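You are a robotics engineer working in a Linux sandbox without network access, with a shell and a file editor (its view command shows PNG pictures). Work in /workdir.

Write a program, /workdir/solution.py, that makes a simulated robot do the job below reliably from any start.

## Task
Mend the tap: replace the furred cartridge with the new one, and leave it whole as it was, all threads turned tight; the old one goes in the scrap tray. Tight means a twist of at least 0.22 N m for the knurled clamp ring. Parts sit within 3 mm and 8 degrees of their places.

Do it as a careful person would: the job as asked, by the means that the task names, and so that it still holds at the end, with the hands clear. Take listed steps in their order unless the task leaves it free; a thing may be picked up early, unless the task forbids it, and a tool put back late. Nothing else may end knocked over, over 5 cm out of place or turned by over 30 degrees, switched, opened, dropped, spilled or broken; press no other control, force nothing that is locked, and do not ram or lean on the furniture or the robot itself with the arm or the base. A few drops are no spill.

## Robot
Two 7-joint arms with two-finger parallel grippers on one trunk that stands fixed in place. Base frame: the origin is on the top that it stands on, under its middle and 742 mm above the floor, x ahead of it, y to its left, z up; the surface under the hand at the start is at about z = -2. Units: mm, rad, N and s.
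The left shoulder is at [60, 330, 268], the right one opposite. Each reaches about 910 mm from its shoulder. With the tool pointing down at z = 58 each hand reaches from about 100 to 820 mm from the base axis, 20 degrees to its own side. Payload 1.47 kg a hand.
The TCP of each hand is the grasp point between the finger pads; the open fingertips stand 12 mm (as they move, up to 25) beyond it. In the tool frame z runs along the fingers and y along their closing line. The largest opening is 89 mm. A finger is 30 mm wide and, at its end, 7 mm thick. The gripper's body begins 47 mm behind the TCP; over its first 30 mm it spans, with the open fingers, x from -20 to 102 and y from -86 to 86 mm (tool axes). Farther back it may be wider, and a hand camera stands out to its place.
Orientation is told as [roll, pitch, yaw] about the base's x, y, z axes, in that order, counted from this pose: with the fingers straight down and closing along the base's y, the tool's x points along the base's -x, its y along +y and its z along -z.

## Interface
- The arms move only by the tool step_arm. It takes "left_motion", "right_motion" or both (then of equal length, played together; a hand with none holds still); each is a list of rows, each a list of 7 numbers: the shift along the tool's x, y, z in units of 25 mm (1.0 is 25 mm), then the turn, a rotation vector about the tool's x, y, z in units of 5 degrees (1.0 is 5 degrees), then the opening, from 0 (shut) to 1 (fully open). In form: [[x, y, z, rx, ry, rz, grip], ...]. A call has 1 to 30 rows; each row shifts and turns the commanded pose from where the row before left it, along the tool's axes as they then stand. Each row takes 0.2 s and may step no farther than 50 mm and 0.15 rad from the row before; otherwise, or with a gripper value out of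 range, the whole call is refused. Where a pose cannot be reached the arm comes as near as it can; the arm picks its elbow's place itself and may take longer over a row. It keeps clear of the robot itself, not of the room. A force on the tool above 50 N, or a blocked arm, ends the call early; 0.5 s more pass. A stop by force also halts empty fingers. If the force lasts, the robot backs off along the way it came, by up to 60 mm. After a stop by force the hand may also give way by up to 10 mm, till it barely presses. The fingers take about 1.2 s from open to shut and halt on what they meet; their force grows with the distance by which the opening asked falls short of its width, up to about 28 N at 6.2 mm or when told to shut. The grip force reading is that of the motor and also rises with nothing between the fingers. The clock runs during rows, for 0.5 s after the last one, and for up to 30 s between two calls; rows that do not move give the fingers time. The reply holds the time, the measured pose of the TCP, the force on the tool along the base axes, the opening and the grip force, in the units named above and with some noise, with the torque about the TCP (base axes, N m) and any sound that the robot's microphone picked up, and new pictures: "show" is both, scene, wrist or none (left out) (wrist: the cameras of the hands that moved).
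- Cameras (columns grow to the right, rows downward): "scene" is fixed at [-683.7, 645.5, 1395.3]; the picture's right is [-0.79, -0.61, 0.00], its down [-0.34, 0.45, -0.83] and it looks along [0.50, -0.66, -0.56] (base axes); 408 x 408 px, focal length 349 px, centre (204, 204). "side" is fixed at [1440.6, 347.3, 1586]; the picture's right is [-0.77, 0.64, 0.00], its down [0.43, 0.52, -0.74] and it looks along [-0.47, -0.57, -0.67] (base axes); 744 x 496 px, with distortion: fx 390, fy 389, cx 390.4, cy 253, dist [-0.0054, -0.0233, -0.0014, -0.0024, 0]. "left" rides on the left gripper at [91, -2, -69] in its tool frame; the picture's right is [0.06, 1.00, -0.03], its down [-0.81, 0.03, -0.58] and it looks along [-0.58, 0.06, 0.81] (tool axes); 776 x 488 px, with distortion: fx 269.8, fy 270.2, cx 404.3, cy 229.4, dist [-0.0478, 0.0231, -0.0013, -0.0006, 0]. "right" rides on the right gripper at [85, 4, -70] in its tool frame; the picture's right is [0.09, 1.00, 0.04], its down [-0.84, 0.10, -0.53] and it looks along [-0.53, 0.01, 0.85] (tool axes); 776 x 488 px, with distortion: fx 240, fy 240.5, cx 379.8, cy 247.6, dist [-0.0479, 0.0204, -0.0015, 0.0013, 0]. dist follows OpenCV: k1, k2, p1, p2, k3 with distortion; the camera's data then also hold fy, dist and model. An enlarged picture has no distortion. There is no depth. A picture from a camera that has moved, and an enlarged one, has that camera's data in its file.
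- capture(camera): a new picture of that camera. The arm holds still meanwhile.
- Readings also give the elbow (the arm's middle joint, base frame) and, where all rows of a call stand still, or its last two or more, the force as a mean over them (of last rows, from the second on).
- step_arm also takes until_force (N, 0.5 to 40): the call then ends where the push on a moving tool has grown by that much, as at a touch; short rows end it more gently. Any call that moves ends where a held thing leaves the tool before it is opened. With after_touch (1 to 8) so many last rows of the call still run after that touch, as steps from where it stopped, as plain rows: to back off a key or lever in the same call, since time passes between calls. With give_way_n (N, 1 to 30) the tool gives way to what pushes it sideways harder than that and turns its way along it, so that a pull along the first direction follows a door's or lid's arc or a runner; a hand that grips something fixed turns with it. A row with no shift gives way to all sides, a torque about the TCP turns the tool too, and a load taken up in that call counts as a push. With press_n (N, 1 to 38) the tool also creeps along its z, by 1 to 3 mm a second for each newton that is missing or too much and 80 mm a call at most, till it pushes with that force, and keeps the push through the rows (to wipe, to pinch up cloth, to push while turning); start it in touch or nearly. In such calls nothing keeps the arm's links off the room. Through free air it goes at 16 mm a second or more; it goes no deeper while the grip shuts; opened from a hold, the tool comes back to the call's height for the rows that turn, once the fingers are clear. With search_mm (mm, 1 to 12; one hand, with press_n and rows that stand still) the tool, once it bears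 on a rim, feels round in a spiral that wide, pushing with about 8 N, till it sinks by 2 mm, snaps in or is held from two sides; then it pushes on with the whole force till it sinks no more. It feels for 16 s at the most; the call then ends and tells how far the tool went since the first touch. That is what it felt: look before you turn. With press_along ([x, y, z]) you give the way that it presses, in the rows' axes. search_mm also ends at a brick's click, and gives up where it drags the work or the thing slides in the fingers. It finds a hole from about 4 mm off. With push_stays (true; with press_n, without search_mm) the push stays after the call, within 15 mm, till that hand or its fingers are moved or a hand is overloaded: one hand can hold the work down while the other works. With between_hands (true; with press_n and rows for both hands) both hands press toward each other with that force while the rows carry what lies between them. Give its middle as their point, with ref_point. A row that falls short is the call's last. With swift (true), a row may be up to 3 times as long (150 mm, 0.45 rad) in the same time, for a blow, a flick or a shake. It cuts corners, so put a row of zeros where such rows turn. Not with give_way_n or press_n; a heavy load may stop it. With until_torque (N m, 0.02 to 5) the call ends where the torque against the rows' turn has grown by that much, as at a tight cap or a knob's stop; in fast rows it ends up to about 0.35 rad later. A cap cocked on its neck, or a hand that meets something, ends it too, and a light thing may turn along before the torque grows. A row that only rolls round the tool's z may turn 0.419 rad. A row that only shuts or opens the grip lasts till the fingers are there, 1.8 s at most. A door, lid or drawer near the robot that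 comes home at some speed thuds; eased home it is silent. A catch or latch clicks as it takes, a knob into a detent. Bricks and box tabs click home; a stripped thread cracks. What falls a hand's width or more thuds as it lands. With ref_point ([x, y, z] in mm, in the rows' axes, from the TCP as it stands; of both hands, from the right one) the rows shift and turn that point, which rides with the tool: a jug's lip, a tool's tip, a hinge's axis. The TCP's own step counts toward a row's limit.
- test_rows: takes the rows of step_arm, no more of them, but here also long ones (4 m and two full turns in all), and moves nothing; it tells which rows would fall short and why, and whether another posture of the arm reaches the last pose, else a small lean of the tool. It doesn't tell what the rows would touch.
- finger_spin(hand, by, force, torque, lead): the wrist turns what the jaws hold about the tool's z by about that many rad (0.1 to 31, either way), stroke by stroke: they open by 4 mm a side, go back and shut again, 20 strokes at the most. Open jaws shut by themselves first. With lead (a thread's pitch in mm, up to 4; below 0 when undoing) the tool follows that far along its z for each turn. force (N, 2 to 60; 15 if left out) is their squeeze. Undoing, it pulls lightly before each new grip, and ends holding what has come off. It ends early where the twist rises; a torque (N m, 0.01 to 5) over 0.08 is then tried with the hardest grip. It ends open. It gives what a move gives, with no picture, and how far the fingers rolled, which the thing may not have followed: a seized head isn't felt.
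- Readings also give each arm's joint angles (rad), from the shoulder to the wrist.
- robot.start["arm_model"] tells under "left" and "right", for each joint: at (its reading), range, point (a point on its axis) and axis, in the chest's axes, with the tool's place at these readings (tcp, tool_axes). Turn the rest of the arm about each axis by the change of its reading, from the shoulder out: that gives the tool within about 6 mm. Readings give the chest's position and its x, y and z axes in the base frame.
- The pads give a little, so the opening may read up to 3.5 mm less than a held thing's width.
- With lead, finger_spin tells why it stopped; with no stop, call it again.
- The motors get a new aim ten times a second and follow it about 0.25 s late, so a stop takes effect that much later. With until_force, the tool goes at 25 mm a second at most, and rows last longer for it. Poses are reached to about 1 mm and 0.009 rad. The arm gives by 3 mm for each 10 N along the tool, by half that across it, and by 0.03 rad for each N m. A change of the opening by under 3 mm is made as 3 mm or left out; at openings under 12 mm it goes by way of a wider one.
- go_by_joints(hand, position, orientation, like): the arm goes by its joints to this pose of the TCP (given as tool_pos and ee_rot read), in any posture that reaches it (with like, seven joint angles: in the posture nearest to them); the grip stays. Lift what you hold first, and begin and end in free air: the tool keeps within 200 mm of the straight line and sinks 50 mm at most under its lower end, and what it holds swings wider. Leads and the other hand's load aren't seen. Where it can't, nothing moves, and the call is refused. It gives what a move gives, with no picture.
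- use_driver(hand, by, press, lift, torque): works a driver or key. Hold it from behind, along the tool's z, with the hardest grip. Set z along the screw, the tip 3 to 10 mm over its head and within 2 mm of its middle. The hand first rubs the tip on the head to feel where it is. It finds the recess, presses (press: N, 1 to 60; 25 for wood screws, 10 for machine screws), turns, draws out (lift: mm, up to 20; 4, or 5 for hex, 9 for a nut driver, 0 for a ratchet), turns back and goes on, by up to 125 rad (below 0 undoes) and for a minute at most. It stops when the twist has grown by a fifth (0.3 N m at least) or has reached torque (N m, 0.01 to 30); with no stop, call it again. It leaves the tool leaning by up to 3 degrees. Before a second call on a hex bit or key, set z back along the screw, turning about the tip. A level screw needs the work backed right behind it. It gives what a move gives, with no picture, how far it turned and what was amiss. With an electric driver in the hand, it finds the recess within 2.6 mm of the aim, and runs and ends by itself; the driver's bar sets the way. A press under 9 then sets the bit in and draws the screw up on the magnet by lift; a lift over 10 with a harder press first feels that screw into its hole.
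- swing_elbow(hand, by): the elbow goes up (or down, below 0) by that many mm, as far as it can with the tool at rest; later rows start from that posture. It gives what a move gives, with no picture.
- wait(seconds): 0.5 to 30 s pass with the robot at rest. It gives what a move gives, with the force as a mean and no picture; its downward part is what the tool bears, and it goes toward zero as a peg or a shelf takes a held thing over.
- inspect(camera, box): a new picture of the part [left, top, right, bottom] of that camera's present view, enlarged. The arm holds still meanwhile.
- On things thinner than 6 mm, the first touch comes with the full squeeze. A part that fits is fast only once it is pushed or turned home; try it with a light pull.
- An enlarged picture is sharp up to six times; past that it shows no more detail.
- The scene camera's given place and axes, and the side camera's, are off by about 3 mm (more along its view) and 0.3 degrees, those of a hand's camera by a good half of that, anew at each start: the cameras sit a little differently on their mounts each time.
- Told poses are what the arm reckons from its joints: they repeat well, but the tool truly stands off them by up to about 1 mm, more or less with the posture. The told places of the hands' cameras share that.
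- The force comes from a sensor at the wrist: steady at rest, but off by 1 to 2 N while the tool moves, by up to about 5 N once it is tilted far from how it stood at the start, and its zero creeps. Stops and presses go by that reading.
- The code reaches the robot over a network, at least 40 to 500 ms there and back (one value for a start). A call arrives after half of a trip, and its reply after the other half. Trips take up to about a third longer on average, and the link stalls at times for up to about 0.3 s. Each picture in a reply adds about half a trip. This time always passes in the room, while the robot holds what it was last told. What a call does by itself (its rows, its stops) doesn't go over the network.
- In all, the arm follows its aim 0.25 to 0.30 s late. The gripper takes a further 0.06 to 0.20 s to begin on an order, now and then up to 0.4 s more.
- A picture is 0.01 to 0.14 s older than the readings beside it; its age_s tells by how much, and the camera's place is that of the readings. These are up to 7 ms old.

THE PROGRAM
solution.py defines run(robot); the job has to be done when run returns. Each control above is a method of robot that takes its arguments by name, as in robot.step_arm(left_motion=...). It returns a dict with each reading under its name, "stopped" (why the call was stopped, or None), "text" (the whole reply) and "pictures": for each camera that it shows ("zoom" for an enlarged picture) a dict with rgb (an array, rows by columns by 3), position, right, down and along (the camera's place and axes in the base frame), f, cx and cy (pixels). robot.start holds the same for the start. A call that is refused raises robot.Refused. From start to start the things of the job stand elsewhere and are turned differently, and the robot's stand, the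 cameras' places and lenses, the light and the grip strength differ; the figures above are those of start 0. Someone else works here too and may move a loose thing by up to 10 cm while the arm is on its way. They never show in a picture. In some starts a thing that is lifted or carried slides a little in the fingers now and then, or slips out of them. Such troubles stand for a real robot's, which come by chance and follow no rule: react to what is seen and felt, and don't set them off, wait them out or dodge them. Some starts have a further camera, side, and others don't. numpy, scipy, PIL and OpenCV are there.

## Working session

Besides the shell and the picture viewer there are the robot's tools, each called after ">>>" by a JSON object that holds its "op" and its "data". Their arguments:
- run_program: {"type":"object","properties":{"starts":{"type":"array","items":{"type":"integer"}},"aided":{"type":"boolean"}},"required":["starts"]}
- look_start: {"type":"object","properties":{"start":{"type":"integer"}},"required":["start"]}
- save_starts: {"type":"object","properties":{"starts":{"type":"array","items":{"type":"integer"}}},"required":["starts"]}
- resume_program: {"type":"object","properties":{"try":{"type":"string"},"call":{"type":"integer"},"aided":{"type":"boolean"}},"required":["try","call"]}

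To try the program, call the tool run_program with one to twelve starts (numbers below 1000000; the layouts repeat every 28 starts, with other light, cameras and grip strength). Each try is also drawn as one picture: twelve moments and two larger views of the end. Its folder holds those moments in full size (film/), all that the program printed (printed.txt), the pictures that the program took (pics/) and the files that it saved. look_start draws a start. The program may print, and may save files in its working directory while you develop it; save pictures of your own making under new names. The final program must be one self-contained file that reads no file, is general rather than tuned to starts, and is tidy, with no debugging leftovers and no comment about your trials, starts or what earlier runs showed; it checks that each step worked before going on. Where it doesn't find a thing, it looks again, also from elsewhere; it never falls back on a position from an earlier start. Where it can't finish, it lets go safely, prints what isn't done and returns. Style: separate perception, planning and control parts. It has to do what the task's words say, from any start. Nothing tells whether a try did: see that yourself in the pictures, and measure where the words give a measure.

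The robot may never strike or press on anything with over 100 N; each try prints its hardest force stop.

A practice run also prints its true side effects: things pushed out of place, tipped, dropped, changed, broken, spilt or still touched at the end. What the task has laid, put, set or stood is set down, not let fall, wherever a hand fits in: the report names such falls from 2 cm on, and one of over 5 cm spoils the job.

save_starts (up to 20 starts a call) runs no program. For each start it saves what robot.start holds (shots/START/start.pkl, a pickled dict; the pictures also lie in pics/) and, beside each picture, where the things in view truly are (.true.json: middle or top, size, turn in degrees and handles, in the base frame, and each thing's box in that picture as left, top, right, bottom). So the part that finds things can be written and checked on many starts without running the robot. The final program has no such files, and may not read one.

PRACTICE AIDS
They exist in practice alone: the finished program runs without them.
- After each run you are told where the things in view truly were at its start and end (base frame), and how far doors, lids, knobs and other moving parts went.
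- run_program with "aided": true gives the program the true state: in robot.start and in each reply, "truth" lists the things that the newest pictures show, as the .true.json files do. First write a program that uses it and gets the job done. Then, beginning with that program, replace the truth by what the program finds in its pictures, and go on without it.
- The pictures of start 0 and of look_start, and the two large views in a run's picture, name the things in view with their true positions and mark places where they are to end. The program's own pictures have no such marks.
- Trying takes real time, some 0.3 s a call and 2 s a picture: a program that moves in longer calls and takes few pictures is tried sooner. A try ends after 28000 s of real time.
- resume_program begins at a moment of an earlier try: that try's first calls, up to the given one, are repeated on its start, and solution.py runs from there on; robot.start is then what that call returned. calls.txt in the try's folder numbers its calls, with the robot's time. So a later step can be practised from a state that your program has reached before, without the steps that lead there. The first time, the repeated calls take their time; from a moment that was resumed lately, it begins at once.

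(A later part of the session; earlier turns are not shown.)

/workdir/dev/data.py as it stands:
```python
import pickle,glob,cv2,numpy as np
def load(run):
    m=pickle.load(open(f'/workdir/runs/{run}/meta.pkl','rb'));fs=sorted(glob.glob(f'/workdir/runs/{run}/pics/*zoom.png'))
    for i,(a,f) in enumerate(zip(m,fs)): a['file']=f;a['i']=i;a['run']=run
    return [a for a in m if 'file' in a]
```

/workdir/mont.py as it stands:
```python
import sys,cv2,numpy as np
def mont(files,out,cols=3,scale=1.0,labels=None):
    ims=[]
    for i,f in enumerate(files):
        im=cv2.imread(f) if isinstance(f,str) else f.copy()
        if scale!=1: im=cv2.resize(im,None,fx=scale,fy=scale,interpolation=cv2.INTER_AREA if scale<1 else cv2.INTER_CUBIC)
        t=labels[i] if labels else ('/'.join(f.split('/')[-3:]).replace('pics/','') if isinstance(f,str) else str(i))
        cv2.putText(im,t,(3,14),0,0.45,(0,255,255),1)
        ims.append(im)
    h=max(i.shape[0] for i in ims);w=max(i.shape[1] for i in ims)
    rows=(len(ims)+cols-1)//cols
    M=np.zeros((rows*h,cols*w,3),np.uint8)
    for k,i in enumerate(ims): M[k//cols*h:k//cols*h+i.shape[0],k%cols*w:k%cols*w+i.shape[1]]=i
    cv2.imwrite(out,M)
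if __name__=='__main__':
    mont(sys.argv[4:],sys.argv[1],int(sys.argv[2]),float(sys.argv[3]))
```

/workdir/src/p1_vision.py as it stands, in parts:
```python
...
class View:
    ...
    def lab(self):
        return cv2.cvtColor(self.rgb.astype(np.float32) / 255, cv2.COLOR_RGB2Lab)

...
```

View /workdir/m.png

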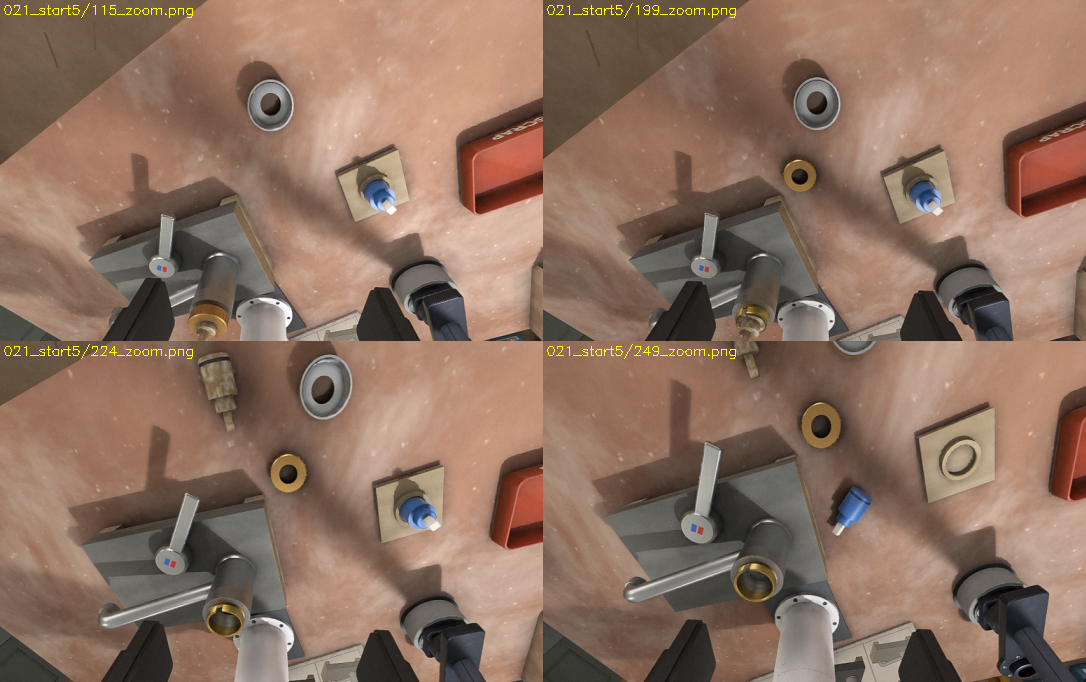

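>>> {"op": "run_program", "data": {"starts": [0,3,9,10,11,16], "aided": true}}

```text
start 0: the program ran to its end; ended at 822 s after 483 calls; force stops 0; side effects: none; picture: runs/022_start0/film.png
truly, at the start (base frame, mm): mixer tap middle [259.0, -230.0, 80.0], turned -98.0 degrees; new cartridge middle [193.0, 71.0, 43.0], turned 38.0 degrees; tap dome middle [268.0, -163.0, 164.0], turned -98.0 degrees; tap lever middle [263.0, -202.0, 198.0], turned -98.0 degrees; scrap tray top [194.0, 239.0, 2.0], turned -90.0 degrees; tap leaflet middle [626.0, -249.0, 130.0], turned -91.0 degrees
truly, at the end (base frame, mm): mixer tap middle [258.0, -230.0, 80.0], turned -98.0 degrees; new cartridge middle [266.0, -163.0, 163.0], turned -97.0 degrees; tap dome middle [267.0, -164.0, 164.0], turned -81.0 degrees; tap lever middle [262.0, -202.0, 198.0], turned -97.0 degrees; scrap tray top [194.0, 239.0, 2.0], turned -90.0 degrees
[296] LET FALL clamp ring
[297] the part left the fingers
[308] found clamp ring tilt 1 z -0
[482] The tap is mended.
[483] real 987 cpu 64

start 3: the program ran to its end; ended at 2297 s after 649 calls; force stops 0; side effects: none; picture: runs/022_start3/film.png
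truly, at the start (base frame, mm): mixer tap middle [188.0, -104.0, 76.0], turned -96.0 degrees; new cartridge middle [254.0, 242.0, 40.0], turned -55.0 degrees; tap dome middle [195.0, -39.0, 157.0], turned -96.0 degrees; tap lever middle [191.0, -77.0, 190.0], turned -96.0 degrees; scrap tray top [253.0, 400.0, 0.0], turned -90.0 degrees; tap leaflet middle [649.0, -122.0, 129.0], turned -84.0 degrees; cartridge stand middle [255.0, 243.0, 5.0], turned -86.0 degrees
truly, at the end (base frame, mm): mixer tap middle [189.0, -99.0, 76.0], turned -96.0 degrees; new cartridge middle [254.0, 242.0, 40.0], turned -55.0 degrees; knurled clamp ring middle [426.0, 204.0, 3.0], turned 29.0 degrees; tap dome middle [362.0, 78.0, 10.0], turned -88.0 degrees; tap lever middle [420.0, -89.0, 12.0], turned 0.0 degrees; furred cartridge middle [199.0, -23.0, 180.0], turned -96.0 degrees; scrap tray top [253.0, 400.0, 0.0], turned -90.0 degrees
[201] LET FALL furred cartridge
[202] the part left the fingers
[282] the furred cartridge was not found
[374] the furred cartridge was not found
[474] the furred cartridge was not found
[572] the furred cartridge was not found
[646] Stopped: the furred cartridge was not found
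[649] real 2987 cpu 1361

start 9: the program ran to its end; ended at 623 s after 297 calls; force stops 4, the hardest at 492 N; side effects: tp worn was dropped, not set down; picture: runs/022_start9/film.png
truly, at the start (base frame, mm): mixer tap middle [393.0, -197.0, 83.0], turned -87.0 degrees; new cartridge middle [224.0, 92.0, 43.0], turned -7.0 degrees; tap dome middle [389.0, -126.0, 172.0], turned -87.0 degrees; tap lever middle [391.0, -168.0, 208.0], turned -87.0 degrees; scrap tray top [231.0, 290.0, -1.0], turned -84.0 degrees
truly, at the end (base frame, mm): mixer tap middle [388.0, -248.0, 83.0], turned -85.0 degrees; new cartridge middle [224.0, 92.0, 43.0], turned -7.0 degrees; knurled clamp ring middle [384.0, -488.0, 3.0], turned -162.0 degrees; tap dome middle [411.0, 123.0, 10.0], turned -55.0 degrees; tap lever middle [190.0, -127.0, 13.0], turned -67.0 degrees; furred cartridge middle [362.0, 70.0, 12.0], turned 0.0 degrees; scrap tray top [231.0, 290.0, -1.0], turned -84.0 degrees
[87] the part left the fingers
[117] found dome tilt 0 z 1
[207] LET FALL furred cartridge
[208] the part left the fingers
[219] found furred cartridge tilt 92 z 19
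[230] stopped in row 6 (right hand): the force on the tool passed its limit at 117 N (the readings are from after the stop); the commanded pose is now the measured one
[246] stopped in row 6 (right hand): the force on the tool passed its limit at 94 N (the readings are from after the stop); the commanded pose is now the measured one
[262] stopped in row 6 (right hand): the force on the tool passed its limit at 109 N (the readings are from after the stop); the commanded pose is now the measured one
[278] stopped in row 6 (right hand): the force on the tool passed its limit at 492 N (the readings are from after the stop); the commanded pose is now the measured one
[294] LEANT 294 ['the right wrist leant on something, up to 184 N', 'stopped in row 6 (right hand): the arm was blocked; the commanded pose is now the measured one']
[294] Stopped: stopped in row 6 (right hand): the arm was blocked; the commanded pose is now the measured one
[295] LEANT 295 ['the right wrist leant on something, up to 8 N']
[296] LEANT 296 ['the right wrist leant on something, up to 17 N']
[297] real 699 cpu 101

start 10: the program ran to its end; ended at 1287 s after 630 calls; force stops 0; side effects: none; picture: runs/022_start10/film.png
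truly, at the start (base frame, mm): mixer tap middle [162.0, -156.0, 82.0], turned -2.0 degrees; new cartridge middle [230.0, 128.0, 45.0], turned 148.0 degrees; tap dome middle [95.0, -154.0, 166.0], turned -2.0 degrees; tap lever middle [134.0, -155.0, 201.0], turned -2.0 degrees; scrap tray top [267.0, 274.0, 4.0], turned -90.0 degrees; cartridge stand middle [229.0, 127.0, 9.0], turned -82.0 degrees
truly, at the end (base frame, mm): mixer tap middle [160.0, -156.0, 82.0], turned -2.0 degrees; new cartridge middle [93.0, -155.0, 165.0], turned -4.0 degrees; tap dome middle [93.0, -153.0, 166.0], turned -114.0 degrees; tap lever middle [478.0, -411.0, 16.0], turned -7.0 degrees; furred cartridge middle [266.0, 262.0, 37.0], turned -60.0 degrees; scrap tray top [267.0, 274.0, 4.0], turned -90.0 degrees
[85] LET FALL dome
[86] the part left the fingers
[97] found dome tilt 180 z 28
[272] LET FALL clamp ring
[273] the part left the fingers
[284] found clamp ring tilt 1 z -0
[298] the part left the fingers
[309] found clamp ring tilt 1 z -1
[318] the jaws did not get the clamp ring
[332] found clamp ring tilt 1 z -0
[532] LET FALL lever
[533] the part left the fingers
[577] found lever tilt 79 z 79
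[582] the lever has moved
[593] the lever has moved
[604] the lever has moved
[615] the lever has moved
[626] Stopped: the lever has moved
[630] real 1431 cpu 164

start 11: the program ran to its end; ended at 1063 s after 586 calls; force stops 0; side effects: none; picture: runs/022_start11/film.png
truly, at the start (base frame, mm): mixer tap middle [315.0, -325.0, 81.0], turned -120.0 degrees; new cartridge middle [219.0, 10.0, 41.0], turned -135.0 degrees; tap dome middle [351.0, -264.0, 171.0], turned -120.0 degrees; tap lever middle [330.0, -300.0, 207.0], turned -120.0 degrees; scrap tray top [215.0, 204.0, -3.0], turned -86.0 degrees; cartridge stand middle [219.0, 9.0, 3.0], turned -91.0 degrees
truly, at the end (base frame, mm): mixer tap middle [315.0, -326.0, 81.0], turned -120.0 degrees; new cartridge middle [350.0, -263.0, 169.0], turned -120.0 degrees; tap dome middle [351.0, -264.0, 171.0], turned -119.0 degrees; tap lever middle [455.0, -313.0, 4.0], turned 76.0 degrees; furred cartridge middle [230.0, 170.0, 33.0], turned -31.0 degrees; scrap tray top [215.0, 204.0, -3.0], turned -86.0 degrees
[66] LET FALL lever
[67] the part left the fingers
[78] found lever tilt 19 z 6
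[203] LET FALL furred cartridge
[204] the part left the fingers
[215] found furred cartridge tilt 91 z 17
[248] found furred cartridge tilt 0 z 3
[293] LET FALL new cartridge
[294] the part left the fingers
[305] found new cartridge tilt 0 z 2
[514] the fingers met something over the lever
[528] the fingers met something over the lever
[541] the fingers met something over the lever
[554] the fingers met something over the lever
[568] the fingers met something over the lever
[583] Stopped: the fingers met something over the lever
[586] real 1220 cpu 137

start 16: the program ran to its end; ended at 544 s after 315 calls; force stops 0; side effects: none; picture: runs/022_start16/film.png
truly, at the start (base frame, mm): mixer tap middle [297.0, -174.0, 78.0], turned -85.0 degrees; new cartridge middle [244.0, 312.0, 40.0], turned -27.0 degrees; tap dome middle [291.0, -107.0, 162.0], turned -85.0 degrees; tap lever middle [295.0, -146.0, 196.0], turned -85.0 degrees; scrap tray top [240.0, 465.0, -1.0], turned -102.0 degrees; tap leaflet middle [661.0, -43.0, 127.0], turned -94.0 degrees
truly, at the end (base frame, mm): mixer tap middle [297.0, -174.0, 78.0], turned -85.0 degrees; new cartridge middle [447.0, 331.0, 28.0], turned 52.0 degrees; knurled clamp ring middle [384.0, 204.0, 2.0], turned 162.0 degrees; tap dome middle [403.0, 58.0, 9.0], turned -90.0 degrees; tap lever middle [235.0, 79.0, 11.0], turned 108.0 degrees; scrap tray top [240.0, 465.0, -1.0], turned -102.0 degrees; cartridge stand middle [244.0, 314.0, 4.0], turned -82.0 degrees; scrap tray middle [240.0, 465.0, 12.0], turned -102.0 degrees; tap leaflet middle [661.0, -43.0, 127.0], turned -94.0 degrees
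[68] LET FALL lever
[69] the part left the fingers
[110] found lever tilt 87 z 18
[268] LET FALL new cartridge
[269] the part left the fingers
[280] found new cartridge tilt 91 z 14
[300] the arm does not reach a pose
[303] the arm does not reach a pose
[306] the arm does not reach a pose
[309] the arm does not reach a pose
[312] Stopped: the arm does not reach a pose
[315] real 634 cpu 79
```

```bash
cd /workdir && cat > lg.sh <<'E'
#!/bin/bash
# lg.sh run from to
awk -v a=$2 -v b=$3 '/^[0-9]/{n=$1+0} n>=a&&n<=b' /workdir/runs/$1/log.txt | grep -v 'every row is in reach\|hint 0.[345]' | sed -E 's/^([0-9]+) [0-9.]+ ([lr]) /\1 \2 /; s/ T \[[^]]*\]//; s/, /,/g; s/stopped in row/stop/; s/the force on the tool changed by as much as was asked//; s/head pan,tilt: \[[^]]*\]//; s/; the commanded pose is now the measured one//' | cut -c1-${4:-170}
E
./lg.sh 022_start9 216 231; echo; ./lg.sh 022_start16 280 303 230; echo; ./lg.sh 022_start11 501 514; echo; ./lg.sh 022_start10 533 582 | grep '^#\|PIC'
```

```text
216 PIC 31 right see_fallen furred cartridge rt 514
218 r 6 [474.2,52.7,303.4] [0.0,-0.1,-126.0] F [0.1,-0.6,0.3] w 88.4 0.1 el 528  
219 PIC 32 right see_fallen furred cartridge rt 517
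# < see_fallen furred cartridge 0.51 err [-0.6,0.1,-0.5] yaw -54.0 t 91.9/90
# PRINT found furred cartridge tilt 92 z 19
220 r 20 [332.4,-661.1,427.7] [0.0,0.0,129.5] F [0.1,-0.9,0.1] w 88.4 0.0 el 565  
222 l 16 [262.4,277.1,304.3] [0.1,-0.1,165.3] F [-0.3,-0.4,-0.1] w 88.8 0.0 el 478  
223 PIC 33 left in_tray  rt 529
# > fetch furred cartridge
225 l 9 [362.7,81.4,304.3] [-0.3,0.1,140.7] F [-0.6,-0.5,0.1] w 88.8 0.0 el 561  
226 PIC 34 left see_loose furred cartridge rt 535
# < see_loose furred cartridge 0.60 err [-2.6,0.4,-2.8] yaw -53.2 t 90.5/90
# > pick furred cartridge right 3.09 w35 pitch 34
227 l 16 [331.0,661.4,429.4] [0.1,-0.1,-129.3] F [-0.1,-0.1,-0.2] w 88.8 0.0 el 564  
229 r 30 [367.0,20.6,210.3] [-8.9,42.3,-98.2] F [0.8,-0.2,-0.1] w 56.4 0.0 el 566  
230 r 6 [366.9,21.5,155.1] [-14.2,55.7,-102.1] F [0.2,0.5,1.8] w 56.4 0.0 el 562  stop 6 (right hand): the force on the tool passed its limit at 117 N (the readings are f
# ! pick furred cartridge 0.60
# ! fetch furred cartridge 0.60
# ! scrap  0.60
# PRINT Trying again: stop 6 (right hand): the force on the tool passed its limit at 117 N (the readings are from after the stop)
# > let_go 
231 r 3 [366.8,21.4,155.4] [-14.8,55.7,-102.7] F [0.8,0.6,0.8] w 78.4 0.1 el 562  

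280 PIC 43 left see_fallen new cartridge rt 577
# < see_fallen new cartridge 0.70 err [1.2,0.9,-3.0] yaw 29.3 t 90.5/90
# PRINT found new cartridge tilt 91 z 14
# > pick new cartridge left 1.40 w33 pitch 68
282 l 12 [355.0,288.4,75.9] [-6.8,-22.9,-179.9] F [-0.4,0.1,-0.9] w 55.7 0.0 el 559  
283 r wait [332.1,-659.6,431.8] [0.3,-0.2,129.6] F [-0.5,0.3,0.4] w 89.0 0.1 el 565 {'seconds': 0.5} 
284 PIC 44 left pick new cartridge rt 588
285 r wait [332.1,-659.6,431.8] [0.3,-0.2,129.6] F [-0.4,0.1,0.4] w 89.0 0.0 el 565 {'seconds': 0.5} 
286 PIC 45 left pick new cartridge rt 590
# > close_on new cartridge left 1.40 w33 pitch 68
287 l 3 [354.3,287.0,77.3] [-8.0,-22.4,-179.4] F [-0.4,0.5,-1.1] w 55.7 0.1 el 559  
288 l 3 [354.3,287.4,76.3] [-7.4,-22.3,-179.6] F [-0.4,0.1,-0.9] w 55.7 0.0 el 559  
289 l 13 [333.2,294.5,26.4] [-7.4,-22.3,-179.7] F [-0.3,0.4,-0.8] w 55.7 0.1 el 554 {'until_force': 7} 
290 l 3 [333.2,294.4,26.6] [-7.4,-22.3,-179.7] F [-0.3,0.3,-0.4] w 35.2 27.6 el 554  
291 l 3 [333.3,294.4,26.6] [-7.4,-22.3,-179.7] F [-0.4,0.3,-0.4] w 35.2 27.6 el 554  
# < close_on new cartridge 0.77 err [0.3,1.3,-1.8] yaw 30.3 t 90.0/90
292 l 6 [333.7,294.7,46.8] [-7.4,-22.3,-179.7] F [-0.3,-0.2,-2.0] w 35.2 28.3 el 559  
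# > park new cartridge
294 l 26 [433.1,325.8,63.8] [-0.5,62.7,-157.6] F [-1.3,-2.4,0.7] w 34.9 28.1 el 418  
# > set_down new cartridge
295 PIC 46 left see_held new cartridge rt 613
# < see_held new cartridge 0.71 err [0.5,1.8,1.2] yaw 83.8 t 4.7/4 hold [-22.4  -0.3 -35. ]
296 l 1 [434.2,325.0,48.6] [-1.7,62.7,-159.8] F [-0.4,-2.4,0.6] w 34.9 27.9 el 396  
297 l 18 [433.9,326.4,28.4] [-1.5,62.8,-159.6] F [-0.2,-2.8,1.8] w 34.9 28.1 el 370 {'until_force': 3.5}  | stop 11 (left hand): ; the commanded pose now lies on the row's line,as far along as the tool got
298 l 3 [434.1,325.3,28.3] [-1.5,62.8,-159.6] F [-0.6,-2.1,1.3] w 56.3 0.1 el 372  
299 l 3 [407.6,315.2,42.4] [-1.5,62.8,-159.6] F [-0.4,-2.5,1.5] w 56.3 0.0 el 392  left hand out of reach,approached as far as the arm can: row 3 (row 3: the arm would meet the robot's body; short by 17.0 mm and 0.0 rad) | 
300 test left hand would fall short: row 1,2,3,4,5,6 (row 1: the arm would meet the robot's body; short by 45.0 mm and 0.0 rad; another posture of the arm reaches t
# ! see_loose new cartridge 0.71
# ! fetch new cartridge 0.71
# PRINT Trying again: the arm does not reach a pose
# > let_go 
301 l 3 [407.8,315.1,42.3] [-2.6,62.9,-160.6] F [-0.6,-2.8,1.2] w 78.4 0.1 el 392  
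302 l 3 [407.8,315.1,42.3] [-2.6,62.9,-160.6] F [-0.6,-2.8,1.2] w 78.4 0.1 el 392  left hand out of reach,approached as far as the arm can: row 1 (row 1: the arm would meet the robot's body; short by 17.0 mm and 0.0 rad) | 
# > fetch new cartridge
303 test left hand would fall short: row 1,2,3,4,5,6 (row 1: the arm would meet the robot's body; short by 45.0 mm and 0.0 rad; another posture of the arm reaches t
# ! see_loose new cartridge 0.71
# ! fetch new cartridge 0.71
# PRINT Trying again: the arm does not reach a pose
# > let_go 

501 r 3 [351.0,-264.2,210.9] [0.0,-0.1,-167.0] F [-2.6,-1.9,13.5] w 24.4 2.1 el 477  heard: snap
502 r 4 [348.6,-264.3,259.4] [-0.1,0.1,-167.0] F [0.0,0.7,0.0] w 29.7 0.2 el 477  
# < press_top dome 0.52 gap -0.1 heard: snap
503 PIC 66 right see_tap  rt 1129
# < see_tap  0.59 err [-0.7,-0.5,-0.5] yaw -0.2 t 0.2/0 s 1.072
# < see_on_tap dome 0.69 err [0.1,-0.1,-0.1] yaw -0.0 t 0.0/0
# > fetch lever
505 r 6 [447.0,-343.8,301.6] [-0.3,0.0,178.1] F [-0.4,0.7,-0.2] w 88.4 0.0 el 535  
506 PIC 67 right see_loose lever rt 1132
# < see_loose lever 0.79 err [-0.9,-0.6,-0.7] yaw -0.7 t 19.1/18
# > pick lever right 2.60 w45 pitch 23
508 r 14 [439.8,-357.8,82.7] [0.0,3.1,-127.1] F [-0.2,0.7,-0.3] w 67.7 0.1 el 562  
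509 r wait [440.2,-357.6,82.8] [0.1,3.2,-127.2] F [-0.3,0.6,-0.4] w 67.7 0.0 el 562 {'seconds': 0.5} 
510 PIC 68 right pick lever rt 1138
511 r wait [440.2,-357.6,82.8] [0.1,3.2,-127.2] F [-0.3,0.4,-0.3] w 67.7 0.0 el 562 {'seconds': 0.5} 
512 PIC 69 right pick lever rt 1139
# > close_on lever right 2.60 w45 pitch 23
513 r 3 [440.8,-356.9,82.8] [0.7,3.6,-127.6] F [0.1,0.5,-0.6] w 67.7 0.0 el 562  
514 r 13 [440.3,-356.9,76.8] [0.6,3.4,-127.7] F [-0.2,0.1,1.0] w 67.7 0.1 el 561 {'until_force': 7} stop 4 (right hand): ; the commanded pose now lies on the row's line,a
# ! close_on lever 0.90
# ! pick lever 0.90
# ! fetch lever 0.90
# PRINT Trying again: the fingers met something over the lever
# > let_go 

# ! enter lever 0.81
# PRINT Trying again: the part left the fingers
# > let_go lever
# > fetch lever
# > hunt lever
538 PIC 73 right hunt lever rt 1230
#   hint 0.61 err [-445.1,150.2,-26.8] yaw -78.1 t 65.9/90
#   hint 0.63 err [-359.8,166.9,42.8] yaw 151.4 t 115.4/90
#   hint 0.60 err [-421.5,335.9,-32.8] yaw 108.3 t 88.1/90
#   hint 0.63 err [-395.7,333.2,24.2] yaw 93.6 t 88.2/90
#   hint 0.67 err [-341.6,151.3,34.0] yaw -104.0 t 64.6/90
#   hint 0.67 err [-274.7,328.4,25.4] yaw 109.0 t 88.2/90
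#   hint 0.60 err [-266.3,342.1,24.2] yaw -98.9 t 91.7/90
#   hint 0.74 err [-210.4,226.7,24.5] yaw -163.3 t 90.0/90
#   hint 0.60 err [-207.5,309.3,-34.4] yaw -170.8 t 89.9/90
#   hint 0.66 err [-207.5,307.8,23.8] yaw -171.2 t 89.9/90
541 PIC 74 right see_fallen lever rt 1261
544 PIC 75 right see_fallen lever rt 1264
# < see_fallen lever 0.16 None true [478.0,-411.0,16.0] tilt 90
547 PIC 76 right see_fallen lever rt 1268
550 PIC 77 right see_fallen lever rt 1271
# < see_fallen lever 0.25 None true [478.0,-411.0,16.0] tilt 90
553 PIC 78 right see_fallen lever rt 1274
556 PIC 79 right see_fallen lever rt 1277
# < see_fallen lever 0.32 None true [478.0,-411.0,16.0] tilt 90
559 PIC 80 right see_fallen lever rt 1284
562 PIC 81 right see_fallen lever rt 1286
# < see_fallen lever 0.19 None true [478.0,-411.0,16.0] tilt 90
565 PIC 82 right see_fallen lever rt 1291
568 PIC 83 right see_fallen lever rt 1294
# < see_fallen lever 0.36 None true [478.0,-411.0,16.0] tilt 90
571 PIC 84 right hunt lever rt 1300
#   hint 0.62 err [-528.8,292.1,-15.8] yaw -143.0 t 89.2/90
#   hint 0.79 err [-465.4,210.8,32.9] yaw -104.6 t 90.5/90
#   hint 0.60 err [-415.1,367.8,-27.5] yaw 121.2 t 81.7/90
#   hint 0.61 err [-466.3,290.9,26.8] yaw -106.0 t 88.8/90
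#   hint 0.61 err [-401.1,349.2,26.8] yaw -115.2 t 98.4/90
#   hint 0.60 err [-173.5,244.4,-34.0] yaw 6.3 t 88.3/90
#   hint 0.62 err [-176.8,202.1,25.7] yaw -11.0 t 88.3/90
#   hint 0.60 err [-181.0,306.4,-35.0] yaw -178.5 t 91.9/90
#   hint 0.64 err [-173.8,282.3,24.3] yaw 1.0 t 88.3/90
574 PIC 85 right see_fallen lever rt 1329
577 PIC 86 right see_fallen lever rt 1332
# < see_fallen lever 0.44 err [-462.8,265.2,27.6] yaw 176.7 t 79.3/90
# PRINT found lever tilt 79 z 79
# > pick lever right 2.96 w42 pitch 45
582 PIC 87 right pick lever rt 1344
# ! pick lever 0.08
# ! fetch lever 0.08
# PRINT Trying again: the lever has moved
# > let_go 
```

```bash
cd /workdir && cat > pics.py <<'E'
import sys;sys.path.insert(0,'/workdir/dev')
from data import load
from mont import mont
fs=[];lab=[]
for a in sys.argv[3:]:
    r,ns=a.split(':');r=r.replace('_','_start');m=load(r)
    for n in ns.split(','): fs.append(m[int(n)]['file']);lab.append(r+' '+n)
mont(fs,'/workdir/m.png',int(sys.argv[1]),float(sys.argv[2]),lab)
E
python3 pics.py 3 0.58 022_9:30 022_11:67,69 022_10:73,85 022_3:23; python3 - <<'E'
import pickle,numpy as np
s=pickle.load(open('/workdir/shots/0/start.pkl','rb'));print(s['arm_model'])
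E
grep -n "test" runs/022_start16/log.txt | tail -1
```

```text
{'left': {'at': [0.65607, -0.02182, 0.10926, 1.54182, 0.00157, 1.61932, -2.37609], 'range': [[-3.05433, 3.05433], [-2.02458, 2.05949], [-3.05433, 3.05433], [-0.05236, 3.15905], [-3.05433, 3.05433], [-1.65806, 3.10669], [-3.05433, 3.05433]], 'point': [[60.0, 330.0, 0.0], [60.0, 330.0, 0.0], [55.0, 333.9, 293.0], [92.8, 297.5, 294.1], [336.5, 63.1, 388.8], [336.5, 63.1, 388.8], [391.5, 10.4, 292.0]], 'axis': [[0.0, 0.0, -1.0], [0.61, 0.7924, 0.0], [0.0172, -0.0133, -0.9998], [0.6928, 0.7211, 0.0024], [-0.7201, 0.692, -0.0506], [0.6928, 0.7211, 0.0007], [-0.0021, 0.001, 1.0]], 'slides': [False, False, False, False, False, False, False], 'tcp': [391.8, 10.2, 142.2], 'tool_axes': [[-1.0, 0.0, -0.0021], [0.0, 1.0, -0.001], [0.0021, -0.001, -1.0]]}, 'right': {'at': [1.11649, -0.99065, -0.58957, 2.23367, -0.49637, 1.78285, -2.48901], 'range': [[-3.05433, 3.05433], [-2.02458, 2.05949], [-3.05433, 3.05433], [-0.05236, 3.15905], [-3.05433, 3.05433], [-1.65806, 3.10669], [-3.05433, 3.05433]], 'point': [[60.0, -330.0, 0.0], [60.0, -330.0, 0.0], [-47.6, -550.2, 160.7], [-10.8, -541.5, 197.2], [266.4, -376.5, 335.9], [266.4, -376.5, 335.9], [326.8, -330.5, 238.9]], 'axis': [[0.0, 0.0, 1.0], [-0.8985, 0.4389, 0.0], [-0.3671, -0.7515, 0.5482], [-0.613, 0.6387, 0.465], [0.7773, 0.5928, 0.2106], [-0.6063, 0.7953, -0.0006], [0.0005, -0.0004, -1.0]], 'slides': [False, False, False, False, False, False, False], 'tcp': [326.9, -330.5, 89.1], 'tool_axes': [[-1.0, 0.0012, -0.0005], [0.0012, 1.0, -0.0004], [0.0005, -0.0004, -1.0]]}}
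437:312 test left hand would fall short: row 1, 2, 3, 4, 5, 6, 7 (row 1: the arm would meet the robot's body; short by 45.0 mm and 0.0 rad; another posture of the arm reache
```

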